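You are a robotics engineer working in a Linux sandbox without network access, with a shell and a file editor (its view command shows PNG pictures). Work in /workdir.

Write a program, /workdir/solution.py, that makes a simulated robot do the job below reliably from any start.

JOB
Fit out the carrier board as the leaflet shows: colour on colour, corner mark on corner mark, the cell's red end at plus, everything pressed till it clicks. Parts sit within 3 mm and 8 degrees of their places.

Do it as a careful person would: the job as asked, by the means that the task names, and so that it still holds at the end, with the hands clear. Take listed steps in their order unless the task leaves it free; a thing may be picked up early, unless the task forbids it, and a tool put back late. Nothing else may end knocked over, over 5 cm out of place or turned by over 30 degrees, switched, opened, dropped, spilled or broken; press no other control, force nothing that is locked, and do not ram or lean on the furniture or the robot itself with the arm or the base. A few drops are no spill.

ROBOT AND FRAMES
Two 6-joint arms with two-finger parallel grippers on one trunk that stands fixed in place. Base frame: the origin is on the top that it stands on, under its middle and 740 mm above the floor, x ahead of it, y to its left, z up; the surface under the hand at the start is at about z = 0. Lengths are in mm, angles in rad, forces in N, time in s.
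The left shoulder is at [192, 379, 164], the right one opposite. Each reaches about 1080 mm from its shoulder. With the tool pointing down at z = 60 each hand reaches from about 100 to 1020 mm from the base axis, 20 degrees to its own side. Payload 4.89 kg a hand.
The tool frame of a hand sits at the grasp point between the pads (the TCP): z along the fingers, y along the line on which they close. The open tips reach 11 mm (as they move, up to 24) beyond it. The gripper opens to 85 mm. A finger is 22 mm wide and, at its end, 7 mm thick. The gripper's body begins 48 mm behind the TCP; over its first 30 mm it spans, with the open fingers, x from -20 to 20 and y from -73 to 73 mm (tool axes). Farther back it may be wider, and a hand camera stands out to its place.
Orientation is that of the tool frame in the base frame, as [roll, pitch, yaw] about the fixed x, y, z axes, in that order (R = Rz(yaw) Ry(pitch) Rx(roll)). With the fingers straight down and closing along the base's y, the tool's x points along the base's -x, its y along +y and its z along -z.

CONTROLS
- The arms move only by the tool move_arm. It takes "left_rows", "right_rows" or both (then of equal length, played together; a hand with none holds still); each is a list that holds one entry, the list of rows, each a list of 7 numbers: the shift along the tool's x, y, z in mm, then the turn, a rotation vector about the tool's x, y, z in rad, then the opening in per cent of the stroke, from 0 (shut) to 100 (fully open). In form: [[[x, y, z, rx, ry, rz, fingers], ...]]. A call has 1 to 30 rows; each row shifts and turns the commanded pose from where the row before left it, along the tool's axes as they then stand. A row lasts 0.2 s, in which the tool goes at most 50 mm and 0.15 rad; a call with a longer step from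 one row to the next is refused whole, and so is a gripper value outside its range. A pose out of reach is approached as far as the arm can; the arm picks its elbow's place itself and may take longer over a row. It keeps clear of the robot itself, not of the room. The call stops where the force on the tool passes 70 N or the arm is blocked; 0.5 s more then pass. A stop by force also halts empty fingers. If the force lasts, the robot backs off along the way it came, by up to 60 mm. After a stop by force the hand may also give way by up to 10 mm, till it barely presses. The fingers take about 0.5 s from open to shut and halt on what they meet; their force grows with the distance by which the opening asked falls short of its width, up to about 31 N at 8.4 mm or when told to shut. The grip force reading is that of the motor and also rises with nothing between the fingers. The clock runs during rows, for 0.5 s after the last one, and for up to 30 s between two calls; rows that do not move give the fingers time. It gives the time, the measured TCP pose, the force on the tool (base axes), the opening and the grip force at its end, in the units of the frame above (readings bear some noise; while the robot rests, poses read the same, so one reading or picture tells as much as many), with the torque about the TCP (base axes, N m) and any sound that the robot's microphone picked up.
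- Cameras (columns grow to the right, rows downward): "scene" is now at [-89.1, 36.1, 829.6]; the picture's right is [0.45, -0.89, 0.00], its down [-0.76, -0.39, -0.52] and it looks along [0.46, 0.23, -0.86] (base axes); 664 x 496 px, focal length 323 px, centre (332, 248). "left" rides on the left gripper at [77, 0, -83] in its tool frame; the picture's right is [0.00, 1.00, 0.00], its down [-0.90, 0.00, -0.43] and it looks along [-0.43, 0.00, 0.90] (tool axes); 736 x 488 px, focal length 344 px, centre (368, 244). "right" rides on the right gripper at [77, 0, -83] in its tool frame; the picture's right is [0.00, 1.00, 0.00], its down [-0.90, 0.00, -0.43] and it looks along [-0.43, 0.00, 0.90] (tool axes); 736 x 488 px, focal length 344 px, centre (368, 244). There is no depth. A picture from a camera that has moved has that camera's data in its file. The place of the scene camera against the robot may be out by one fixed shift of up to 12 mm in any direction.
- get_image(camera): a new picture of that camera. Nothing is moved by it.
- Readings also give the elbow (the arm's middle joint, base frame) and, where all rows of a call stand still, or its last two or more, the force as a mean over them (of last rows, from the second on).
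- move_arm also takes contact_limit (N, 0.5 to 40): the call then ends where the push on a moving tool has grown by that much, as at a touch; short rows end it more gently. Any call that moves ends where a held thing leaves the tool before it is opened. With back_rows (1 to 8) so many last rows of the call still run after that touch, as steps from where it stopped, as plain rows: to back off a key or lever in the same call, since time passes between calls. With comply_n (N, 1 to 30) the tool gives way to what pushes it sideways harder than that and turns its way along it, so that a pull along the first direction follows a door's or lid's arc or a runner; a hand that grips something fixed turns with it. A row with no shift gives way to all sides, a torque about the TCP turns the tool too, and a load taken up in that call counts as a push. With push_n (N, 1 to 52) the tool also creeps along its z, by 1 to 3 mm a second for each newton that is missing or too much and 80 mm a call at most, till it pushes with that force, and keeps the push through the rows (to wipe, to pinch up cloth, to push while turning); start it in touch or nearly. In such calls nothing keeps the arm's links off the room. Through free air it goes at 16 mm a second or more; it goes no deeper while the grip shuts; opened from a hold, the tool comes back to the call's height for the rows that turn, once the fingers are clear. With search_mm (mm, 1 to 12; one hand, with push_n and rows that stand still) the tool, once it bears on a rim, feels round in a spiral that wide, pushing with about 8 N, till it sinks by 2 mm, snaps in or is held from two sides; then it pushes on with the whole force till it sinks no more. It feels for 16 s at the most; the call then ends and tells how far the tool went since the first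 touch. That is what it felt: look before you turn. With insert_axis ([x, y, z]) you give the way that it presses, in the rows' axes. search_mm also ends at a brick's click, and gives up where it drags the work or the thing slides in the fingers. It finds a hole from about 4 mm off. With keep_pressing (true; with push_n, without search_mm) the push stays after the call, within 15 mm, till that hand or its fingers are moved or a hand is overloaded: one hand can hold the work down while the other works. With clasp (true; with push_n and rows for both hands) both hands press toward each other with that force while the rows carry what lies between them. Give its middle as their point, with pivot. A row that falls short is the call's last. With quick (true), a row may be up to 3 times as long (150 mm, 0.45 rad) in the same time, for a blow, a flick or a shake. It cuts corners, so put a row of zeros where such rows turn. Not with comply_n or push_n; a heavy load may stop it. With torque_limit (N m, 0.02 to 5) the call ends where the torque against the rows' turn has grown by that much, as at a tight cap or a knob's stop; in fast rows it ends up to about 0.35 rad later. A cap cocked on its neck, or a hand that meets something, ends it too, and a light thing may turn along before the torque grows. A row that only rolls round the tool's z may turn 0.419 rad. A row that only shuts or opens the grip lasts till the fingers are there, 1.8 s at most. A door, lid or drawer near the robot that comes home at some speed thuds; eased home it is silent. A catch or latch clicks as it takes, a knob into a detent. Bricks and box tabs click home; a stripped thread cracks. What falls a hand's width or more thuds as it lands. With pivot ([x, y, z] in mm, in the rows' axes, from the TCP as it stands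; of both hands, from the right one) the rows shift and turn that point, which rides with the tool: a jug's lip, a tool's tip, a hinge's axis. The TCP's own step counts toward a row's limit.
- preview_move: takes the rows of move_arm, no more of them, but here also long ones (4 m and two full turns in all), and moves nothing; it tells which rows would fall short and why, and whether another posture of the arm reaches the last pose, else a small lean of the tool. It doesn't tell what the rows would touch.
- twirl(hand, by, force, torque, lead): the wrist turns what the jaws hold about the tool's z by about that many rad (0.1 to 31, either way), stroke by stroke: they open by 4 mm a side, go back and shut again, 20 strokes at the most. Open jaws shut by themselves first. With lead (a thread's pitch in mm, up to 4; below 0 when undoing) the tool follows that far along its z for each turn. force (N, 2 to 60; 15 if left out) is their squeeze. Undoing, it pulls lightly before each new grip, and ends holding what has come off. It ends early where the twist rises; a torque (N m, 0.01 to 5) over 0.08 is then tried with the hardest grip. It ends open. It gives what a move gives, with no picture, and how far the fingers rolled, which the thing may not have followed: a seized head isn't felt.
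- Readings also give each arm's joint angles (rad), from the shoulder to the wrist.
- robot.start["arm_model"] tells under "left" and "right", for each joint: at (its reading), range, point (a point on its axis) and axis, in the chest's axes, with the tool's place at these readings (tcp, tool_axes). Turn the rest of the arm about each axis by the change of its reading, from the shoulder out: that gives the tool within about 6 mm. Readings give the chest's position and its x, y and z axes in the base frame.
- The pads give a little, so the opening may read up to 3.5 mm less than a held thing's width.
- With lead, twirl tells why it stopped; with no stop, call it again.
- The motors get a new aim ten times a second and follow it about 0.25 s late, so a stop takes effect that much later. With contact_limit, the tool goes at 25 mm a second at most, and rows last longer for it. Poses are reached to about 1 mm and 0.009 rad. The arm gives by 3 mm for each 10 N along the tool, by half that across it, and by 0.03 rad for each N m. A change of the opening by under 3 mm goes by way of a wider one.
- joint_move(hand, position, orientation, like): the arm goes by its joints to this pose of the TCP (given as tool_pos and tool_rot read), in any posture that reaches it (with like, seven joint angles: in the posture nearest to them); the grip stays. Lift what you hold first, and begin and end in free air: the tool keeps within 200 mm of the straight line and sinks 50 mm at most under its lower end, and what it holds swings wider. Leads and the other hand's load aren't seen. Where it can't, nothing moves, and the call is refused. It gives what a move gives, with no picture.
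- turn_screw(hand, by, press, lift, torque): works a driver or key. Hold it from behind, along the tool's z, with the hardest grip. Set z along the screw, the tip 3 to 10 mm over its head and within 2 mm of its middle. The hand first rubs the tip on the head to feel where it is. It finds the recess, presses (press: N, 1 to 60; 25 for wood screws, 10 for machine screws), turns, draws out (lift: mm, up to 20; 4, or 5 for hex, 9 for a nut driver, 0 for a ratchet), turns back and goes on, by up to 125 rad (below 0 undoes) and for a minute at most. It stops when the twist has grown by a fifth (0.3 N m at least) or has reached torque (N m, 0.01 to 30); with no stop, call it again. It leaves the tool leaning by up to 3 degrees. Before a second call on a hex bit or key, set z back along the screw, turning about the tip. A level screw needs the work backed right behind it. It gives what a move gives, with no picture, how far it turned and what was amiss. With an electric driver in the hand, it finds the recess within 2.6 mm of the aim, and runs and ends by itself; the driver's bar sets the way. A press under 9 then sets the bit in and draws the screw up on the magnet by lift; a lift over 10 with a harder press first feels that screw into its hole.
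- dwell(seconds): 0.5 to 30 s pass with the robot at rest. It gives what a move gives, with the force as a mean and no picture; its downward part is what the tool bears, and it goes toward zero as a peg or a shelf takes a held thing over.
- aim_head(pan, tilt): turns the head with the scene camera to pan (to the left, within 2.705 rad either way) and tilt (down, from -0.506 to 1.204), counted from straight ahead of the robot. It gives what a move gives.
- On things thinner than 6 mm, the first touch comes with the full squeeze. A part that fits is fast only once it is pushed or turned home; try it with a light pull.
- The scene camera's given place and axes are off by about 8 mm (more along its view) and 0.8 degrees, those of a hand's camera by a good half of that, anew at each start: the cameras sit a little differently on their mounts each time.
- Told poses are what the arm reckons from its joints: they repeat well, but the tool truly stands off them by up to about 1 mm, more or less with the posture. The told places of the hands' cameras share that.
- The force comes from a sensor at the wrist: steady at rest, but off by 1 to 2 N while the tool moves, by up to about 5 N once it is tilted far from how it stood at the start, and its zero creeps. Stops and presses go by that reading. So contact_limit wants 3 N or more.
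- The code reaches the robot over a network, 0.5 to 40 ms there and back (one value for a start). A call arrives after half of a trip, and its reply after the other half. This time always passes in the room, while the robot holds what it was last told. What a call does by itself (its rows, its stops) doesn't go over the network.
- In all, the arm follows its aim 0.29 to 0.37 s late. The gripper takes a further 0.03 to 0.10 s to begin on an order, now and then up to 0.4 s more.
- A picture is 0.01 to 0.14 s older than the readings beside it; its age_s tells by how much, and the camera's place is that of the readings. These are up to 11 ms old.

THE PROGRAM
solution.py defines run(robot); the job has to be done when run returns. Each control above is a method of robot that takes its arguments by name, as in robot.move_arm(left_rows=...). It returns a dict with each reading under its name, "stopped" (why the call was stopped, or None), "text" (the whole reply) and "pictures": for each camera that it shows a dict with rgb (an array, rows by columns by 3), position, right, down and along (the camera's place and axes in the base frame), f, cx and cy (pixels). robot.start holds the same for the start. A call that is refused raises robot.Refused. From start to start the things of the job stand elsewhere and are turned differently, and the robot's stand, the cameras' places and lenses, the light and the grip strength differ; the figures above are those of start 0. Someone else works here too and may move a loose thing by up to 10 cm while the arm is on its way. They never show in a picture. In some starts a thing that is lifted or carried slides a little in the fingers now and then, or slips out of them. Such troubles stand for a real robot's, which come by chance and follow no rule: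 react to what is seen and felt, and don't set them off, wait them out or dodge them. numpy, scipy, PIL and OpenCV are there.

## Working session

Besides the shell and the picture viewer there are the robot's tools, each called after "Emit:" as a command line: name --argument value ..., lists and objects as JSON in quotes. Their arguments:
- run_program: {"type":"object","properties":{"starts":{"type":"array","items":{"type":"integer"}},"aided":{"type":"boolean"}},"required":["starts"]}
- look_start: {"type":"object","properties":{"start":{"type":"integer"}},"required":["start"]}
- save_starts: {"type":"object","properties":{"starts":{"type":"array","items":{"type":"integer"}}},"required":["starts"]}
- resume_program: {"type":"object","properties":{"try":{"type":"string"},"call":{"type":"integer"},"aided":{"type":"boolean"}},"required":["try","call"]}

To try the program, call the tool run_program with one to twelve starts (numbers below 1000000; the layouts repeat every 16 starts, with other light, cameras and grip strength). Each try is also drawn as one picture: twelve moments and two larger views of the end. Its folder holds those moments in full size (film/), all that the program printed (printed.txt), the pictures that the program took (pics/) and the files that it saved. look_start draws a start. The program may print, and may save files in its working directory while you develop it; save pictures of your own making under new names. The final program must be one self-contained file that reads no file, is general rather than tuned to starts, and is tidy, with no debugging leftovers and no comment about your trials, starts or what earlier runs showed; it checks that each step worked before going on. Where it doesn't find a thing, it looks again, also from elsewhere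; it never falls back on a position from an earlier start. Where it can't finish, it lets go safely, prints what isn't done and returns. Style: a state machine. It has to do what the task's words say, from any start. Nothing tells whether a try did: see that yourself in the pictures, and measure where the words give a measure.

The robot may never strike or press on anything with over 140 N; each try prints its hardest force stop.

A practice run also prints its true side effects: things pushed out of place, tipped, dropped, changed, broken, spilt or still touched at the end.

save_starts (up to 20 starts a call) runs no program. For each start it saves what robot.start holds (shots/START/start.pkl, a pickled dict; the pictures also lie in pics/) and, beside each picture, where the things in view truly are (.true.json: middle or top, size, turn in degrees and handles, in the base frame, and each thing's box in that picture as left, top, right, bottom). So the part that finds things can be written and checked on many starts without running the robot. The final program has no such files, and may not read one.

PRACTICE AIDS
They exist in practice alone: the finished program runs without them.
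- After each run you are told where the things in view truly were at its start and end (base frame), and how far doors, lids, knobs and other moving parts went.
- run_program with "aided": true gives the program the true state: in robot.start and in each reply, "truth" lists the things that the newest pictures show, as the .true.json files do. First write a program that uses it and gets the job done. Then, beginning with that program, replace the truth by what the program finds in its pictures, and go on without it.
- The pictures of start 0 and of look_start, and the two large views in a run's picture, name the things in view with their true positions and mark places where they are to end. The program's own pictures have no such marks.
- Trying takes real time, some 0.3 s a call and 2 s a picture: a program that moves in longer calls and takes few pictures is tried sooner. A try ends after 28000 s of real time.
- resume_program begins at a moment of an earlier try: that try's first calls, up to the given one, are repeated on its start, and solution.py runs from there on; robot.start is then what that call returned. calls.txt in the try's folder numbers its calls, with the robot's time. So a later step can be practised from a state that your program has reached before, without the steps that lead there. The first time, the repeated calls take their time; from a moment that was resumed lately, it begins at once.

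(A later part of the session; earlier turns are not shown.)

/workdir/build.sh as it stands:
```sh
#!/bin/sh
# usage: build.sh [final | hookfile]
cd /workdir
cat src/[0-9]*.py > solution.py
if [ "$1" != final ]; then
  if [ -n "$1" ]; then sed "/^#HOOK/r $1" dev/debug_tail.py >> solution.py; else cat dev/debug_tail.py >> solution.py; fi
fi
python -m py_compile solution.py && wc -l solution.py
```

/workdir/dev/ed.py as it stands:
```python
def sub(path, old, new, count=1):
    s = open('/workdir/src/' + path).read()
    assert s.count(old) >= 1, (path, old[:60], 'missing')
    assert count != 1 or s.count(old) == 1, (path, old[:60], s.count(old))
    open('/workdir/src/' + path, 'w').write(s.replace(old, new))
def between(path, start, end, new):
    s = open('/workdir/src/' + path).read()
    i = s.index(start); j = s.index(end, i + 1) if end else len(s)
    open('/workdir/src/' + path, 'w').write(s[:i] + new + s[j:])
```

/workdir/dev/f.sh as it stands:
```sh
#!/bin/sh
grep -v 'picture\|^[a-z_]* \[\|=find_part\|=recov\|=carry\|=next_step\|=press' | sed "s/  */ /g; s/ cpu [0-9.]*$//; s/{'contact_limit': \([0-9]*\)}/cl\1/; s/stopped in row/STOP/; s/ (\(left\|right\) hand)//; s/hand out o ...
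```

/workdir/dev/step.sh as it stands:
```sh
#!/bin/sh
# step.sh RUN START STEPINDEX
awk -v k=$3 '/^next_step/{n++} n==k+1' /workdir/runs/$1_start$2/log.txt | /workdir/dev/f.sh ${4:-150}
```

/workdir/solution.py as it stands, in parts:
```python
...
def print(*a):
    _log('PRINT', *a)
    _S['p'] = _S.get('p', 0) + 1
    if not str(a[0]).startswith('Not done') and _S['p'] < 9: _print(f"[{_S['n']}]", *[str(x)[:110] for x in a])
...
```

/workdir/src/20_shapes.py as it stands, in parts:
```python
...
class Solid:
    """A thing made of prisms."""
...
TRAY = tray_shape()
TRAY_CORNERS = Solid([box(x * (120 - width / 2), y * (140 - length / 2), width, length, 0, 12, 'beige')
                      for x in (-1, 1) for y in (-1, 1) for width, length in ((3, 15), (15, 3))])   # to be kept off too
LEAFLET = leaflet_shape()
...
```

Emit:
run_program --starts '[154,170,164,160,161,162,165,166,167,168,169,171]' --aided true

```text
start 154: the program ran to its end; ended at 1227 s after 683 calls; force stops 0; side effects: none; picture: runs/038_start154/film.png
truly, at the start (base frame, mm): green carrier board middle [377.0, -124.0, 18.0], turned -180.0 degrees; teal radio module middle [228.0, 27.0, 7.0], turned -74.0 degrees; black processor module middle [472.0, 310.0, 11.0], turned -170.0 degrees; blue display module middle [387.0, 21.0, 7.0], turned -22.0 degrees; purple motion sensor module middle [244.0, 329.0, 10.0], turned -95.0 degrees; red pulse sensor module middle [154.0, 171.0, 6.0], turned 122.0 degrees; white charging module middle [232.0, 91.0, 7.0], turned -22.0 degrees; yellow clock module middle [626.0, 251.0, 7.0], turned -102.0 degrees; orange vibration module middle [427.0, 178.0, 11.0], turned 29.0 degrees; grey buzzer module middle [294.0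, 208.0, 14.0], turned 7.0 degrees; green terminal block middle [534.0, -280.0, 10.0], turned 87.0 degrees; green terminal block middle [390.0, -281.0, 14.0], turned 155.0 degrees; knurled silver knob middle [214.0, -298.0, 8.0], turned -176.0 degrees; knurled silver knob middle [270.0, -379.0, 12.0], turned 175.0 degrees; blue lithium cell middle [601.0, -340.0, 7.0], turned 7.0 degrees; test board leaflet middle [650.0, -13.0, 133.0], turned -90.0 degrees
truly, at the end (base frame, mm): green carrier board middle [377.0, -124.0, 18.0], turned -180.0 degrees; teal radio module middle [483.0, -175.0, 25.0], turned -180.0 degrees; black processor module middle [429.0, -174.0, 25.0], turned -180.0 degrees; blue display module middle [365.0, -176.0, 25.0], turned -179.0 degrees; purple motion sensor module middle [307.0, -177.0, 24.0], turned -180.0 degrees; red pulse sensor module middle [261.0, -176.0, 25.0], turned -179.0 degrees; white charging module middle [483.0, -117.0, 25.0], turned 180.0 degrees; yellow clock module middle [347.0, -118.0, 25.0], turned 179.0 degrees; orange vibration module middle [303.0, -119.0, 25.0], turned -179.0 degrees; grey buzzer module middle [260.0, -118.0, 28.0], turned -179.0 degrees; green terminal block middle [452.0, -61.0, 29.0], turned -179.0 degrees; green terminal block middle [490.0, -61.0, 29.0], turned -179.0 degrees; knurled silver knob middle [408.0, -62.0, 33.0], turned -146.0 degrees; knurled silver knob middle [370.0, -62.0, 33.0], turned -169.0 degrees; blue lithium cell middle [414.0, -118.0, 29.0], turned -180.0 degrees; knob tray middle [370.0, -370.0, 6.0], turned -90.0 degrees
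fitted 18 calls 683 sim 1226.8 real 1470 cpu 198

start 170: the program ran to its end; ended at 1173 s after 657 calls; force stops 0; side effects: none; picture: runs/038_start170/film.png
truly, at the start (base frame, mm): green carrier board middle [377.0, -124.0, 18.0], turned -180.0 degrees; teal radio module middle [228.0, 27.0, 7.0], turned -74.0 degrees; black processor module middle [472.0, 310.0, 11.0], turned -170.0 degrees; blue display module middle [387.0, 20.0, 7.0], turned -22.0 degrees; purple motion sensor module middle [244.0, 329.0, 10.0], turned -95.0 degrees; red pulse sensor module middle [154.0, 171.0, 6.0], turned 122.0 degrees; white charging module middle [232.0, 90.0, 7.0], turned -22.0 degrees; yellow clock module middle [626.0, 251.0, 7.0], turned -102.0 degrees; orange vibration module middle [427.0, 178.0, 11.0], turned 29.0 degrees; grey buzzer module middle [294.0, 208.0, 14.0], turned 7.0 degrees; green terminal block middle [534.0, -280.0, 10.0], turned 87.0 degrees; green terminal block middle [390.0, -281.0, 14.0], turned 155.0 degrees; knurled silver knob middle [214.0, -298.0, 8.0], turned -176.0 degrees; knurled silver knob middle [270.0, -379.0, 12.0], turned 175.0 degrees; blue button cap middle [498.0, -358.0, 9.0], turned -114.0 degrees; blue lithium cell middle [601.0, -340.0, 7.0], turned 7.0 degrees
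truly, at the end (base frame, mm): green carrier board middle [376.0, -124.0, 18.0], turned -180.0 degrees; teal radio module middle [483.0, -175.0, 25.0], turned -180.0 degrees; black processor module middle [429.0, -174.0, 25.0], turned -180.0 degrees; blue display module middle [365.0, -176.0, 25.0], turned -180.0 degrees; purple motion sensor module middle [307.0, -176.0, 24.0], turned -179.0 degrees; red pulse sensor module middle [261.0, -177.0, 25.0], turned -180.0 degrees; white charging module middle [482.0, -117.0, 25.0], turned 180.0 degrees; yellow clock module middle [346.0, -118.0, 25.0], turned 179.0 degrees; orange vibration module middle [302.0, -119.0, 25.0], turned -180.0 degrees; grey buzzer module middle [260.0, -119.0, 28.0], turned -180.0 degrees; green terminal block middle [452.0, -61.0, 29.0], turned -180.0 degrees; green terminal block middle [490.0, -61.0, 29.0], turned -179.0 degrees; knurled silver knob middle [408.0, -62.0, 33.0], turned -149.0 degrees; knurled silver knob middle [370.0, -62.0, 33.0], turned -157.0 degrees; green button cap middle [256.0, -63.0, 28.0], turned -118.0 degrees; blue lithium cell middle [414.0, -118.0, 29.0], turned -180.0 degrees
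[86] pick: the fingers closed to 24.8 mm on a part of 30 mm
fitted 18 calls 657 sim 1172.6 real 1377 cpu 173

start 164: the program ran to its end; ended at 1038 s after 649 calls; force stops 0; side effects: none; picture: runs/038_start164/film.png
truly, at the start (base frame, mm): green carrier board middle [380.0, 27.0, 18.0], turned -94.0 degrees; teal radio module middle [525.0, 201.0, 7.0], turned 150.0 degrees; black processor module middle [305.0, 297.0, 11.0], turned -147.0 degrees; blue display module middle [170.0, 151.0, 7.0], turned 74.0 degrees; purple motion sensor module middle [413.0, 425.0, 10.0], turned 114.0 degrees; red pulse sensor module middle [556.0, 347.0, 6.0], turned 9.0 degrees; white charging module middle [482.0, 271.0, 11.0], turned 149.0 degrees; yellow clock module middle [646.0, 357.0, 7.0], turned 19.0 degrees; orange vibration module middle [212.0, 247.0, 7.0], turned -113.0 degrees; grey buzzer module middle [232.0, 197.0, 10.0], turned 11.0 degrees; green terminal block middle [167.0, -159.0, 10.0], turned 48.0 degrees; green terminal block middle [212.0, -83.0, 10.0], turned -112.0 degrees; knurled silver knob middle [178.0, -6.0, 8.0], turned 141.0 degrees; yellow button cap middle [274.0, -254.0, 9.0], turned -165.0 degrees; blue button cap middle [510.0, 96.0, 5.0], turned -13.0 degrees; blue lithium cell middle [423.0, -188.0, 11.0], turned 103.0 degrees
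truly, at the end (base frame, mm): green carrier board middle [380.0, 27.0, 18.0], turned -94.0 degrees; teal radio module middle [438.0, 129.0, 25.0], turned -94.0 degrees; black processor module middle [433.0, 75.0, 25.0], turned -93.0 degrees; blue display module middle [431.0, 11.0, 25.0], turned -94.0 degrees; purple motion sensor module middle [428.0, -47.0, 24.0], turned -94.0 degrees; red pulse sensor module middle [425.0, -92.0, 25.0], turned -94.0 degrees; white charging module middle [381.0, 133.0, 25.0], turned -93.0 degrees; yellow clock module middle [372.0, -3.0, 25.0], turned -94.0 degrees; orange vibration module middle [370.0, -47.0, 25.0], turned -93.0 degrees; grey buzzer module middle [367.0, -89.0, 28.0], turned -95.0 degrees; green terminal block middle [323.0, 106.0, 29.0], turned 86.0 degrees; green terminal block middle [325.0, 144.0, 29.0], turned -94.0 degrees; knurled silver knob middle [318.0, 24.0, 33.0], turned 150.0 degrees; knurled silver knob middle [320.0, 62.0, 33.0], turned 169.0 degrees; red button cap middle [315.0, -12.0, 28.0], turned 74.0 degrees; yellow button cap middle [314.0, -38.0, 28.0], turned -120.0 degrees
[77] The display slipped out of the fingers.
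[330] The clock slipped out of the fingers.
fitted 18 calls 649 sim 1037.7 real 1299 cpu 161

start 160: the program ran to its end; ended at 1007 s after 629 calls; force stops 0; side effects: none; picture: runs/038_start160/film.png
truly, at the start (base frame, mm): green carrier board middle [502.0, 318.0, 18.0], turned -135.0 degrees; teal radio module middle [423.0, 443.0, 7.0], turned -24.0 degrees; black processor module middle [780.0, 579.0, 11.0], turned 92.0 degrees; blue display module middle [819.0, 710.0, 7.0], turned -167.0 degrees; purple motion sensor module middle [476.0, 678.0, 6.0], turned -157.0 degrees; red pulse sensor module middle [935.0, 406.0, 6.0], turned -153.0 degrees; white charging module middle [644.0, 591.0, 11.0], turned 45.0 degrees; yellow clock module middle [891.0, 351.0, 7.0], turned 5.0 degrees; orange vibration module middle [729.0, 654.0, 11.0], turned -25.0 degrees; grey buzzer module middle [446.0, 541.0, 10.0], turned -162.0 degrees; green terminal block middle [187.0, -59.0, 10.0], turned -123.0 degrees; green terminal block middle [314.0, 41.0, 14.0], turned -71.0 degrees; knurled silver knob middle [23.0, 180.0, 8.0], turned 44.0 degrees; knurled silver knob middle [273.0, -29.0, 12.0], turned 26.0 degrees; red button cap middle [570.0, 199.0, 5.0], turned -73.0 degrees; blue button cap middle [499.0, 143.0, 5.0], turned -173.0 degrees
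truly, at the end (base frame, mm): green carrier board middle [503.0, 318.0, 18.0], turned -135.0 degrees; teal radio module middle [615.0, 356.0, 25.0], turned -135.0 degrees; black processor module middle [575.0, 320.0, 25.0], turned -135.0 degrees; blue display module middle [531.0, 273.0, 25.0], turned -136.0 degrees; purple motion sensor module middle [490.0, 232.0, 24.0], turned -137.0 degrees; red pulse sensor module middle [457.0, 200.0, 25.0], turned -135.0 degrees; white charging module middle [574.0, 397.0, 25.0], turned -135.0 degrees; yellow clock module middle [477.0, 301.0, 25.0], turned -135.0 degrees; orange vibration module middle [446.0, 270.0, 25.0], turned -135.0 degrees; grey buzzer module middle [416.0, 241.0, 28.0], turned -135.0 degrees; green terminal block middle [539.0, 443.0, 29.0], turned 45.0 degrees; green terminal block middle [513.0, 416.0, 29.0], turned 45.0 degrees; knurled silver knob middle [454.0, 358.0, 33.0], turned -4.0 degrees; knurled silver knob middle [481.0, 385.0, 33.0], turned 89.0 degrees; red button cap middle [429.0, 333.0, 28.0], turned -6.0 degrees; yellow button cap middle [411.0, 314.0, 28.0], turned 168.0 degrees
[98] pick: the fingers closed to 25.2 mm on a part of 30 mm
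fitted 18 calls 629 sim 1006.5 real 1243 cpu 130

start 161: the program ran to its end; ended at 933 s after 575 calls; force stops 0; side effects: none; picture: runs/038_start161/film.png
truly, at the start (base frame, mm): green carrier board middle [382.0, -59.0, 18.0], turned -89.0 degrees; teal radio module middle [575.0, 209.0, 7.0], turned -133.0 degrees; black processor module middle [221.0, 81.0, 7.0], turned -75.0 degrees; blue display module middle [372.0, 422.0, 7.0], turned -111.0 degrees; purple motion sensor module middle [303.0, 300.0, 10.0], turned -124.0 degrees; red pulse sensor module middle [516.0, -63.0, 6.0], turned 74.0 degrees; white charging module middle [202.0, 10.0, 7.0], turned -62.0 degrees; yellow clock module middle [155.0, 210.0, 7.0], turned 116.0 degrees; orange vibration module middle [204.0, 287.0, 7.0], turned 75.0 degrees; grey buzzer module middle [333.0, 145.0, 14.0], turned 36.0 degrees; green terminal block middle [348.0, -312.0, 14.0], turned 16.0 degrees; knurled silver knob middle [429.0, -363.0, 12.0], turned 142.0 degrees; yellow button cap middle [483.0, -341.0, 9.0], turned 23.0 degrees; blue button cap middle [514.0, -205.0, 5.0], turned 164.0 degrees; blue lithium cell middle [555.0, -329.0, 7.0], turned 85.0 degrees; module tray middle [370.0, 230.0, 6.0], turned -90.0 degrees
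truly, at the end (base frame, mm): green carrier board middle [382.0, -59.0, 18.0], turned -89.0 degrees; teal radio module middle [433.0, 48.0, 25.0], turned -89.0 degrees; black processor module middle [431.0, -6.0, 25.0], turned -88.0 degrees; blue display module middle [434.0, -70.0, 25.0], turned -90.0 degrees; purple motion sensor module middle [435.0, -128.0, 24.0], turned -89.0 degrees; red pulse sensor module middle [436.0, -174.0, 25.0], turned -89.0 degrees; white charging module middle [374.0, 47.0, 25.0], turned -89.0 degrees; yellow clock module middle [377.0, -89.0, 25.0], turned -89.0 degrees; orange vibration module middle [378.0, -133.0, 25.0], turned -89.0 degrees; grey buzzer module middle [378.0, -175.0, 28.0], turned -89.0 degrees; green terminal block middle [319.0, 16.0, 29.0], turned 91.0 degrees; green terminal block middle [318.0, 54.0, 29.0], turned -89.0 degrees; knurled silver knob middle [320.0, -28.0, 33.0], turned -162.0 degrees; knurled silver knob middle [320.0, -66.0, 33.0], turned -175.0 degrees; red button cap middle [321.0, -102.0, 28.0], turned -3.0 degrees; yellow button cap middle [321.0, -128.0, 28.0], turned 62.0 degrees
fitted 18 calls 575 sim 933.1 real 1231 cpu 132

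start 162: the program ran to its end; ended at 957 s after 575 calls; force stops 0; side effects: none; picture: runs/038_start162/film.png
truly, at the start (base frame, mm): green carrier board middle [380.0, -66.0, 18.0], turned -98.0 degrees; teal radio module middle [296.0, 293.0, 11.0], turned -177.0 degrees; black processor module middle [278.0, 425.0, 7.0], turned 33.0 degrees; blue display module middle [162.0, 142.0, 7.0], turned 30.0 degrees; purple motion sensor module middle [196.0, -84.0, 6.0], turned -60.0 degrees; red pulse sensor module middle [586.0, 305.0, 6.0], turned -64.0 degrees; white charging module middle [233.0, 7.0, 7.0], turned 75.0 degrees; yellow clock module middle [266.0, 164.0, 11.0], turned 86.0 degrees; orange vibration module middle [85.0, 274.0, 7.0], turned 107.0 degrees; grey buzzer module middle [399.0, 183.0, 14.0], turned -58.0 degrees; green terminal block middle [327.0, -266.0, 14.0], turned 47.0 degrees; knurled silver knob middle [395.0, -268.0, 12.0], turned 144.0 degrees; yellow button cap middle [238.0, -168.0, 5.0], turned 82.0 degrees; blue lithium cell middle [486.0, -279.0, 11.0], turned 68.0 degrees; test board leaflet middle [655.0, -122.0, 133.0], turned -91.0 degrees; knob tray middle [370.0, -370.0, 6.0], turned -90.0 degrees
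truly, at the end (base frame, mm): green carrier board middle [380.0, -66.0, 18.0], turned -98.0 degrees; teal radio module middle [446.0, 32.0, 25.0], turned -98.0 degrees; black processor module middle [436.0, -22.0, 25.0], turned -98.0 degrees; blue display module middle [430.0, -85.0, 25.0], turned -98.0 degrees; purple motion sensor module middle [422.0, -143.0, 24.0], turned -97.0 degrees; red pulse sensor module middle [416.0, -188.0, 25.0], turned -98.0 degrees; white charging module middle [389.0, 39.0, 25.0], turned -98.0 degrees; yellow clock module middle [370.0, -95.0, 25.0], turned -98.0 degrees; orange vibration module middle [365.0, -139.0, 25.0], turned -98.0 degrees; grey buzzer module middle [359.0, -181.0, 28.0], turned -98.0 degrees; green terminal block middle [334.0, 55.0, 29.0], turned -98.0 degrees; green terminal block middle [329.0, 17.0, 29.0], turned 83.0 degrees; knurled silver knob middle [323.0, -26.0, 33.0], turned -179.0 degrees; knurled silver knob middle [318.0, -64.0, 33.0], turned -104.0 degrees; yellow button cap middle [310.0, -125.0, 28.0], turned 86.0 degrees; blue button cap middle [306.0, -151.0, 28.0], turned 11.0 degrees
fitted 18 calls 575 sim 957.0 real 1205 cpu 121

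start 165: the program ran to its end; ended at 1066 s after 604 calls; force stops 0; side effects: none; picture: runs/038_start165/film.png
truly, at the start (base frame, mm): green carrier board middle [369.0, -57.0, 18.0], turned -93.0 degrees; teal radio module middle [574.0, 153.0, 7.0], turned 60.0 degrees; black processor module middle [268.0, 268.0, 11.0], turned -15.0 degrees; blue display module middle [300.0, 417.0, 7.0], turned -37.0 degrees; purple motion sensor module middle [457.0, 269.0, 10.0], turned -97.0 degrees; red pulse sensor module middle [463.0, 387.0, 6.0], turned -146.0 degrees; white charging module middle [201.0, 0.0, 7.0], turned -27.0 degrees; yellow clock module middle [559.0, 369.0, 7.0], turned 89.0 degrees; orange vibration module middle [224.0, 364.0, 8.0], turned 67.0 degrees; grey buzzer module middle [391.0, 290.0, 14.0], turned -49.0 degrees; green terminal block middle [461.0, -317.0, 14.0], turned -101.0 degrees; green terminal block middle [374.0, -382.0, 14.0], turned 61.0 degrees; knurled silver knob middle [181.0, -346.0, 8.0], turned 130.0 degrees; knurled silver knob middle [499.0, -97.0, 8.0], turned -171.0 degrees; red button cap middle [377.0, -524.0, 5.0], turned -54.0 degrees; yellow button cap middle [354.0, -316.0, 9.0], turned -15.0 degrees
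truly, at the end (base frame, mm): green carrier board middle [369.0, -57.0, 18.0], turned -93.0 degrees; teal radio module middle [427.0, 46.0, 25.0], turned -93.0 degrees; black processor module middle [422.0, -8.0, 25.0], turned -93.0 degrees; blue display module middle [421.0, -72.0, 25.0], turned -94.0 degrees; purple motion sensor module middle [418.0, -130.0, 24.0], turned -92.0 degrees; red pulse sensor module middle [415.0, -176.0, 25.0], turned -93.0 degrees; white charging module middle [369.0, 49.0, 25.0], turned -93.0 degrees; yellow clock module middle [362.0, -87.0, 25.0], turned -93.0 degrees; orange vibration module middle [360.0, -131.0, 25.0], turned -93.0 degrees; grey buzzer module middle [358.0, -173.0, 28.0], turned -93.0 degrees; green terminal block middle [312.0, 22.0, 29.0], turned -93.0 degrees; green terminal block middle [314.0, 60.0, 29.0], turned 86.0 degrees; blue button cap middle [302.0, -148.0, 28.0], turned 106.0 degrees; green button cap middle [301.0, -174.0, 28.0], turned 133.0 degrees; blue lithium cell middle [366.0, -19.0, 29.0], turned -93.0 degrees; knob tray middle [370.0, -370.0, 6.0], turned -90.0 degrees
fitted 18 calls 604 sim 1065.8 real 1282 cpu 148

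start 166: the program ran to its end; ended at 1092 s after 639 calls; force stops 0; side effects: none; picture: runs/038_start166/film.png
truly, at the start (base frame, mm): green carrier board middle [352.0, 21.0, 18.0], turned 95.0 degrees; teal radio module middle [212.0, 211.0, 7.0], turned -160.0 degrees; black processor module middle [411.0, 250.0, 11.0], turned -102.0 degrees; blue display module middle [217.0, 473.0, 7.0], turned -40.0 degrees; purple motion sensor module middle [331.0, 250.0, 10.0], turned 55.0 degrees; red pulse sensor module middle [523.0, 353.0, 8.0], turned 100.0 degrees; white charging module middle [291.0, 489.0, 7.0], turned -118.0 degrees; yellow clock module middle [419.0, 427.0, 11.0], turned 37.0 degrees; orange vibration module middle [213.0, 281.0, 7.0], turned -165.0 degrees; grey buzzer module middle [506.0, 119.0, 10.0], turned 2.0 degrees; green terminal block middle [322.0, -325.0, 14.0], turned 82.0 degrees; green terminal block middle [385.0, -206.0, 14.0], turned 142.0 degrees; knurled silver knob middle [357.0, -364.0, 12.0], turned 93.0 degrees; red button cap middle [517.0, -97.0, 5.0], turned 147.0 degrees; blue lithium cell middle [465.0, -198.0, 11.0], turned 169.0 degrees; test board leaflet middle [657.0, -65.0, 133.0], turned -91.0 degrees
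truly, at the end (base frame, mm): green carrier board middle [352.0, 21.0, 18.0], turned 95.0 degrees; teal radio module middle [309.0, -89.0, 25.0], turned 95.0 degrees; black processor module middle [307.0, -35.0, 25.0], turned 95.0 degrees; blue display module middle [300.0, 29.0, 25.0], turned 95.0 degrees; purple motion sensor module middle [295.0, 86.0, 24.0], turned 94.0 degrees; red pulse sensor module middle [291.0, 132.0, 25.0], turned 95.0 degrees; white charging module middle [367.0, -84.0, 25.0], turned 94.0 degrees; yellow clock module middle [355.0, 51.0, 25.0], turned 95.0 degrees; orange vibration module middle [352.0, 95.0, 25.0], turned 95.0 degrees; grey buzzer module middle [349.0, 137.0, 28.0], turned 95.0 degrees; green terminal block middle [423.0, -88.0, 29.0], turned 95.0 degrees; green terminal block middle [420.0, -50.0, 29.0], turned 94.0 degrees; knurled silver knob middle [413.0, 32.0, 33.0], turned -140.0 degrees; knurled silver knob middle [416.0, -6.0, 33.0], turned 143.0 degrees; yellow button cap middle [408.0, 94.0, 28.0], turned -144.0 degrees; blue button cap middle [406.0, 120.0, 28.0], turned 172.0 degrees
fitted 18 calls 639 sim 1091.9 real 1337 cpu 158

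start 167: the program ran to its end; ended at 1057 s after 629 calls; force stops 0; side effects: none; picture: runs/038_start167/film.png
truly, at the start (base frame, mm): green carrier board middle [300.0, 87.0, 18.0], turned 178.0 degrees; teal radio module middle [347.0, 469.0, 8.0], turned 48.0 degrees; black processor module middle [228.0, 502.0, 7.0], turned -117.0 degrees; blue display module middle [327.0, 322.0, 11.0], turned -14.0 degrees; purple motion sensor module middle [448.0, 331.0, 10.0], turned -38.0 degrees; white charging module middle [306.0, 392.0, 11.0], turned -112.0 degrees; yellow clock module middle [568.0, 350.0, 7.0], turned -4.0 degrees; orange vibration module middle [413.0, 215.0, 11.0], turned 90.0 degrees; grey buzzer module middle [519.0, 200.0, 10.0], turned -47.0 degrees; green terminal block middle [244.0, -176.0, 14.0], turned 148.0 degrees; green terminal block middle [489.0, -106.0, 10.0], turned -34.0 degrees; knurled silver knob middle [178.0, -70.0, 8.0], turned -12.0 degrees; knurled silver knob middle [444.0, -348.0, 12.0], turned 33.0 degrees; blue lithium cell middle [448.0, -221.0, 11.0], turned 11.0 degrees; test board leaflet middle [653.0, 34.0, 133.0], turned -88.0 degrees; module tray middle [370.0, 330.0, 6.0], turned -90.0 degrees
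truly, at the end (base frame, mm): green carrier board middle [300.0, 87.0, 18.0], turned 178.0 degrees; teal radio module middle [404.0, 31.0, 25.0], turned 176.0 degrees; black processor module middle [350.0, 35.0, 25.0], turned 178.0 degrees; blue display module middle [286.0, 35.0, 25.0], turned 177.0 degrees; purple motion sensor module middle [228.0, 38.0, 24.0], turned 178.0 degrees; red pulse sensor module middle [182.0, 40.0, 25.0], turned 178.0 degrees; white charging module middle [406.0, 89.0, 25.0], turned 177.0 degrees; yellow clock module middle [270.0, 94.0, 25.0], turned 177.0 degrees; orange vibration module middle [226.0, 96.0, 25.0], turned 178.0 degrees; grey buzzer module middle [184.0, 97.0, 29.0], turned 178.0 degrees; green terminal block middle [416.0, 144.0, 29.0], turned 178.0 degrees; green terminal block middle [379.0, 146.0, 29.0], turned -3.0 degrees; knurled silver knob middle [335.0, 148.0, 33.0], turned -12.0 degrees; knurled silver knob middle [297.0, 149.0, 33.0], turned 91.0 degrees; red button cap middle [261.0, 151.0, 28.0], turned -95.0 degrees; blue lithium cell middle [338.0, 91.0, 29.0], turned 178.0 degrees
fitted 18 calls 629 sim 1057.4 real 1319 cpu 153

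start 168: the program ran to its end; ended at 1001 s after 604 calls; force stops 0; side effects: none; picture: runs/038_start168/film.png
truly, at the start (base frame, mm): green carrier board middle [381.0, -57.0, 18.0], turned -93.0 degrees; teal radio module middle [324.0, 286.0, 11.0], turned 66.0 degrees; black processor module middle [462.0, 233.0, 11.0], turned 48.0 degrees; blue display module middle [657.0, 283.0, 7.0], turned 9.0 degrees; purple motion sensor module middle [167.0, 35.0, 6.0], turned 29.0 degrees; red pulse sensor module middle [312.0, 423.0, 6.0], turned 78.0 degrees; white charging module middle [220.0, 109.0, 9.0], turned -59.0 degrees; yellow clock module middle [233.0, 311.0, 10.0], turned 163.0 degrees; orange vibration module middle [568.0, 269.0, 7.0], turned 25.0 degrees; grey buzzer module middle [485.0, 331.0, 14.0], turned -58.0 degrees; green terminal block middle [526.0, -229.0, 10.0], turned 93.0 degrees; knurled silver knob middle [294.0, -274.0, 12.0], turned 113.0 degrees; knurled silver knob middle [203.0, -529.0, 8.0], turned -126.0 degrees; blue lithium cell middle [468.0, -295.0, 11.0], turned 118.0 degrees; test board leaflet middle [657.0, -6.0, 133.0], turned -91.0 degrees; module tray middle [370.0, 230.0, 6.0], turned -90.0 degrees
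truly, at the end (base frame, mm): green carrier board middle [381.0, -57.0, 18.0], turned -93.0 degrees; teal radio module middle [438.0, 46.0, 25.0], turned -93.0 degrees; black processor module middle [434.0, -7.0, 25.0], turned -93.0 degrees; blue display module middle [433.0, -71.0, 25.0], turned -93.0 degrees; purple motion sensor module middle [429.0, -129.0, 24.0], turned -93.0 degrees; red pulse sensor module middle [427.0, -175.0, 25.0], turned -93.0 degrees; white charging module middle [380.0, 49.0, 25.0], turned -93.0 degrees; yellow clock module middle [374.0, -87.0, 25.0], turned -93.0 degrees; orange vibration module middle [372.0, -131.0, 25.0], turned -93.0 degrees; grey buzzer module middle [370.0, -173.0, 28.0], turned -93.0 degrees; green terminal block middle [323.0, 22.0, 29.0], turned 87.0 degrees; green terminal block middle [325.0, 60.0, 29.0], turned -92.0 degrees; knurled silver knob middle [319.0, -60.0, 33.0], turned 140.0 degrees; knurled silver knob middle [321.0, -22.0, 33.0], turned -20.0 degrees; blue lithium cell middle [377.0, -19.0, 29.0], turned -93.0 degrees; knob tray middle [370.0, -370.0, 6.0], turned -90.0 degrees
fitted 18 calls 604 sim 1000.9 real 1227 cpu 127

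start 169: the program ran to its end; ended at 1086 s after 643 calls; force stops 0; side effects: none; picture: runs/038_start169/film.png
truly, at the start (base frame, mm): green carrier board middle [371.0, 132.0, 18.0], turned -89.0 degrees; teal radio module middle [428.0, 395.0, 11.0], turned 29.0 degrees; black processor module middle [346.0, 433.0, 11.0], turned -147.0 degrees; blue display module middle [198.0, 257.0, 7.0], turned 175.0 degrees; purple motion sensor module middle [321.0, 325.0, 10.0], turned 92.0 degrees; red pulse sensor module middle [452.0, 468.0, 10.0], turned -72.0 degrees; yellow clock module middle [177.0, 608.0, 7.0], turned -2.0 degrees; orange vibration module middle [524.0, 342.0, 9.0], turned -130.0 degrees; green terminal block middle [516.0, 187.0, 10.0], turned -7.0 degrees; green terminal block middle [410.0, -232.0, 14.0], turned 138.0 degrees; knurled silver knob middle [253.0, -108.0, 12.0], turned 143.0 degrees; red button cap middle [580.0, -138.0, 5.0], turned -33.0 degrees; blue lithium cell middle [474.0, -208.0, 11.0], turned 92.0 degrees; knob tray middle [374.0, -158.0, 6.0], turned -88.0 degrees; test board leaflet middle [658.0, 116.0, 133.0], turned -89.0 degrees; module tray middle [370.0, 430.0, 6.0], turned -90.0 degrees
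truly, at the end (base frame, mm): green carrier board middle [371.0, 132.0, 18.0], turned -89.0 degrees; teal radio module middle [421.0, 238.0, 25.0], turned -89.0 degrees; black processor module middle [421.0, 184.0, 25.0], turned -89.0 degrees; blue display module middle [423.0, 120.0, 25.0], turned -89.0 degrees; purple motion sensor module middle [424.0, 62.0, 24.0], turned -89.0 degrees; red pulse sensor module middle [425.0, 16.0, 25.0], turned -89.0 degrees; white charging module middle [364.0, 238.0, 25.0], turned -89.0 degrees; yellow clock module middle [366.0, 102.0, 25.0], turned -89.0 degrees; orange vibration module middle [366.0, 58.0, 25.0], turned -89.0 degrees; grey buzzer module middle [367.0, 16.0, 28.0], turned -89.0 degrees; green terminal block middle [307.0, 245.0, 29.0], turned -90.0 degrees; knurled silver knob middle [308.0, 163.0, 33.0], turned 162.0 degrees; knurled silver knob middle [309.0, 125.0, 33.0], turned 134.0 degrees; yellow button cap middle [310.0, 63.0, 28.0], turned -55.0 degrees; green button cap middle [311.0, 11.0, 28.0], turned -95.0 degrees; blue lithium cell middle [364.0, 169.0, 29.0], turned -89.0 degrees
[61] The display slipped out of the fingers.
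[80] pick: the left arm finds no clear way
fitted 18 calls 643 sim 1085.8 real 1376 cpu 173

start 171: the program ran to its end; ended at 1015 s after 637 calls; force stops 0; side effects: none; picture: runs/038_start171/film.png
truly, at the start (base frame, mm): green carrier board middle [380.0, 30.0, 18.0], turned -90.0 degrees; teal radio module middle [253.0, -7.0, 7.0], turned 100.0 degrees; black processor module middle [170.0, 73.0, 7.0], turned -166.0 degrees; blue display module middle [414.0, 325.0, 11.0], turned -81.0 degrees; red pulse sensor module middle [285.0, 260.0, 10.0], turned 58.0 degrees; white charging module middle [395.0, 415.0, 11.0], turned 159.0 degrees; yellow clock module middle [507.0, 129.0, 7.0], turned -18.0 degrees; orange vibration module middle [549.0, 314.0, 7.0], turned -58.0 degrees; grey buzzer module middle [565.0, 373.0, 10.0], turned -77.0 degrees; green terminal block middle [439.0, -336.0, 14.0], turned -79.0 degrees; green terminal block middle [149.0, -237.0, 10.0], turned 148.0 degrees; knurled silver knob middle [515.0, 7.0, 8.0], turned -175.0 degrees; knurled silver knob middle [330.0, -354.0, 12.0], turned 85.0 degrees; green button cap middle [624.0, -199.0, 5.0], turned -85.0 degrees; blue lithium cell middle [557.0, -312.0, 7.0], turned -153.0 degrees; test board leaflet middle [649.0, 42.0, 133.0], turned -86.0 degrees
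truly, at the end (base frame, mm): green carrier board middle [380.0, 30.0, 18.0], turned -90.0 degrees; teal radio module middle [432.0, 136.0, 25.0], turned -90.0 degrees; black processor module middle [430.0, 82.0, 25.0], turned -89.0 degrees; blue display module middle [432.0, 18.0, 25.0], turned -90.0 degrees; purple motion sensor module middle [432.0, -40.0, 24.0], turned -91.0 degrees; red pulse sensor module middle [432.0, -86.0, 25.0], turned -90.0 degrees; white charging module middle [374.0, 136.0, 25.0], turned -89.0 degrees; yellow clock module middle [374.0, 0.0, 25.0], turned -90.0 degrees; orange vibration module middle [374.0, -44.0, 25.0], turned -90.0 degrees; grey buzzer module middle [374.0, -86.0, 28.0], turned -90.0 degrees; green terminal block middle [318.0, 106.0, 29.0], turned -90.0 degrees; green terminal block middle [318.0, 144.0, 29.0], turned -90.0 degrees; knurled silver knob middle [318.0, 62.0, 33.0], turned -162.0 degrees; knurled silver knob middle [318.0, 24.0, 33.0], turned 141.0 degrees; blue lithium cell middle [374.0, 68.0, 29.0], turned -90.0 degrees; module tray middle [370.0, 330.0, 6.0], turned -90.0 degrees
[592] The cell slipped out of the fingers.
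fitted 18 calls 637 sim 1014.9 real 1241 cpu 135
```

```bash
cd /workdir/dev && cat endtruth.py | head -30; python endtruth.py 038 | cut -c1-220; cd ..; dev/step.sh 038 167 5 170 | tail -16; for s in 164 169 171; do grep -n "slipped out" -B14 runs/038_start$s/log.txt | grep -E "choose_grasp |=pick|left the|=align| w[0-9.]*/" | dev/f.sh 150 | tail -14; echo; done
```

```text
import sys,glob,pickle,numpy as np
for d in sorted(glob.glob(f'/workdir/runs/{sys.argv[1]}*')):
    last={}
    for f in sorted(glob.glob(d+'/v*.pkl'))[-14:]:
        for t in pickle.load(open(f,'rb'))['truth']:
            if t['centre'][2]>20 and 'leaflet' not in t['name']: last[t['name'],]=t
    print(d[-8:],len(last),[(k[0].split()[1],t['tilt'],t['foot_top_z']) for k,t in last.items() if (t['tilt']>1 and 'cell' not in k[0]) or t['foot_top_z'][0]>(19.4 if 'module' in k[0] or 'term' in k[0] else 25.9 if 'knob' in k[0] else 23.4)])
start154 15 [('lithium', 1, [28.0, 43.0])]
start160 15 [('lithium', 11, [48.0, 64.0])]
start161 15 []
start162 15 []
start164 13 []
start165 15 []
start166 14 []
start167 14 [('lithium', 2, [28.0, 43.0])]
start168 16 [('lithium', 11, [48.0, 65.0])]
start169 15 []
start170 15 [('lithium', 0, [28.0, 42.0])]
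start171 15 []
 251 l n7 [514. 204.6 77.6] F [ 0. -0.6 0.1] w22.0/17.0 g10 
 253 l n22 [192.7 96.4 77.4] F [ 0.7 -0.3 -0.4] w22.0/17.0 g10 
 =align slid=0 <[186.7 96.4 48.9] y177.7 t0.4> ERR [ 0.8 -0.5 -0.2] yaw -0.3 tt 0 moved [ 1.6 0.1 -0.2] [ 0. -0.4 0. ] home <[184.7 97.1 18.8] y177.5 t0.0>
 256 l n3 [190.8 96.1 59.7] F [ 0.1 -0.4 0.3] w22.0/17.0 g10 
 257 l n5 [190.8 96.1 53.7] F [-0.9 -0.7 2.3] w22.0/17.0 g10 cl4
 258 l n3 [191. 96. 52.7] F [ 0.4 -0.3 0. ] w28.4/28.0 g0 
 259 l n6 [190.6 97. 96.5] F [ 0.3 -0.3 -0.5] w28.4/28.0 g0 
 =insert short=1.38
 =check_seat score=0.57 <[185.1 96.8 25. ] y177.4 t36.7> ERR [ 1.1 -0.5 2.1] yaw 0.4 tt 41
 262 l n14 [185.1 104.1 72.2] F [ 0.8 -0.2 0.3] w14.4/14.6 g0 
 263 l n12 [185.1 97.4 58.3] F [-0.9 3.4 5.5] w14.4/14.6 g0 cl12
 264 l n6 [185.1 98.3 53.1] F [ 1.6 0.1 15. ] w14.4/14.6 g1 {'push_n': 28.0} heard: snap
 265 l n6 [185.1 98.4 53.4] F [0.2 0.1 2.8] w14.4/14.6 g0 {'push_n': 2.0, 'comply_n': 1.5}
 266 l n2 [185. 98.5 69.1] F [ 0.4 -0.5 0.6] w14.4/14.6 g0 
 267 l n5 [185.3 97.5 98.1] F [ 0.1 -0.7 0.1] w50.4/50.0 g0 
 =check_seat score=0.97 <[184.7 96.5 19. ] y177.3 t0.2> ERR [ 0.8 -0.5 -0.1] yaw -0.7 tt 0
110- 73 r n3 [ 87.6 201. 25.8] F [-0.6 0.1 0.1] w46.0/41.0 g20 
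111- =pick score=0.85 short=-0.19 within=5.99 <[ 87.8 201.3 -0.4] y74.8 t0.0> ERR [-0.2 0.3 -0.4] yaw -0.2 tt 0
113- 74 r n7 [ 87.7 201.5 73.9] F [-0.9 0.2 -0.3] w46.0/41.0 g20 
114- 76 r n27 [320.1 73.7 74.4] F [-0.5 0. 0.1] w41.2/41.0 g0 STOP 19: the held thing left the tool
115- 77 r n3 [319.7 73.9 74.3] F [-0.4 0.2 0.3] w41.2/41.0 g0 
485-choose_grasp [clock] t=566.8
486- =choose_grasp left direct cost 1.1 w26 open 34 lean 0 [ 0. 0. -5.] <[30. -6. 0.4] y-0.0 t0.0>
488- 324 l n18 [645.9 357. 73.8] F [0.2 0.5 0. ] w34.0/34.0 g0 
490- 326 l n3 [645.8 356.1 50.5] F [0.7 0.5 0.8] w34.0/34.0 g0 
491- 327 l n9 [645.9 356. 28.4] F [0.8 0.2 0. ] w34.0/34.0 g0 cl5
492- 328 l n3 [645.9 355.8 28.5] F [0.4 0.5 0.3] w26.0/21.0 g18 
493- =pick score=0.83 short=-0.04 within=5.84 <[645.9 355.7 -0.1] y19.1 t0.0> ERR [-0.1 -1.3 -0.1] yaw 0.1 tt 0
495- 329 l n7 [645.9 355.8 76. ] F [ 0.6 0.8 -0.4] w21.3/21.0 g0 STOP 7: the held thing left the tool
496- 330 l n3 [645.9 355.8 75.9] F [ 0.7 0.8 -0.2] w21.3/21.0 g0 

80- =choose_grasp right direct cost 0.9 w46 open 54 lean 0 [ 0. 0. -5.] <[12. 52. 0.4] y0.0 t0.0>
82- 53 r n5 [197.8 256.8 70.5] F [ 0.2 -0.3 -0.1] w53.9/54.0 g0 
84- 55 r n3 [197.8 256.5 47. ] F [0.1 0.2 0.4] w53.9/54.0 g0 
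85- 56 r n9 [198.8 256.6 25.3] F [0.2 0.2 0.1] w53.9/54.0 g0 cl5
86- 57 r n3 [198.7 256.6 25.3] F [0.1 0.2 0.6] w45.9/41.0 g30 
87- =pick score=0.90 short=-0.40 within=6.19 <[198.3 256.9 -0.4] y175.0 t0.0> ERR [ 0.3 -0.1 -0.4] yaw -0.0 tt 0
89- 58 r n7 [198.6 256.2 73.6] F [ 0.2 0.2 -0.8] w45.9/41.0 g29 
90- 60 r n22 [249.5 225.7 73.2] F [0.7 0.1 0.1] w41.2/41.0 g0 STOP 7: the held thing left the tool
91- 61 r n3 [248.2 226.2 73.4] F [0.5 0. 0.2] w41.2/41.0 g0 

867- =choose_grasp right direct cost 2.4 w14 open 22 lean 0 [ 0. 0. -4.] <[-38. -6. 4.3] y-0.0 t0.0>
869- 584 r n11 [ 557.6 -311.1 71.9] F [-0.4 -0.3 -1. ] w21.8/22.0 g0 
871- 586 r n3 [ 557.5 -312.1 49. ] F [-0.6 -0.1 -0.4] w21.8/22.0 g0 
872- 587 r n9 [ 558.6 -312. 26.7] F [-0.6 -0.1 -0.6] w21.8/22.0 g0 cl5
873- 588 r n3 [ 558.5 -312. 26.7] F [-0.5 -0.7 -0.5] w14.1/9.0 g12 
874- =pick score=0.83 short=-0.22 within=4.22 <[ 557.9 -311.7 -0.8] y-153.1 t0.0> ERR [ 0.8 0.3 -0.9] yaw -0.1 tt 0
876- 589 r n7 [ 558.6 -311.9 75.3] F [-0.2 -0.7 -0.8] w14.1/9.0 g12 
877- 591 r n22 [ 501. -192.8 74.8] F [-0.3 0. -0.5] w9.0/9.0 g0 STOP 8: the held thing left the tool
878- 592 r n3 [ 501.1 -193.7 75.1] F [-0.9 0. -0.6] w9.0/9.0 g0 
```

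```bash
cd /workdir/dev && python - <<'E'
from ed import *
sub('20_shapes.py',"""TRAY_CORNERS = Solid([""","""# The fingers keep off a tray's corners as if they were square.
TRAY_CORNERS = Solid([""")
sub('20_shapes.py',"   # to be kept off too","")
E
cd /workdir && ./build.sh final && awk 'length>120' solution.py; python - <<'E'
import ast,re,collections
src=open('/workdir/solution.py').read(); tree=ast.parse(src)
words=collections.Counter(re.findall(r'[A-Za-z_]\w*',src))
for n in ast.walk(tree):
    if isinstance(n,(ast.FunctionDef,ast.ClassDef)) and words[n.name]<2: print('unused def',n.name)
    if isinstance(n,ast.alias) and words[(n.asname or n.name)]<2: print('unused import',n.name)
    if isinstance(n,ast.FunctionDef):
        st={m.id for m in ast.walk(n) if isinstance(m,ast.Name) and isinstance(m.ctx,ast.Store)}|{a.arg for a in n.args.args}
        ld={m.id for m in ast.walk(n) if isinstance(m,ast.Name) and isinstance(m.ctx,ast.Load)}
        if st-ld-{'_','self'}: print(n.name,st-ld-{'_','self'})
for n in tree.body:
    if isinstance(n,ast.Assign):
        for m in ast.walk(n.targets[0]):
            if isinstance(m,ast.Name) and words[m.id]<2: print('unused const',m.id)
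print([w for w in ('truth','open(','pickle','sleep','imwrite') if w in src])
E
grep -n -i -E "#.*(start|trial|run |runs|earlier|seen in)" solution.py; cp solution.py dev/good_final_b.py
```

```text
2165 solution.py
unused def __call__
unused def __matmul__
[]
```

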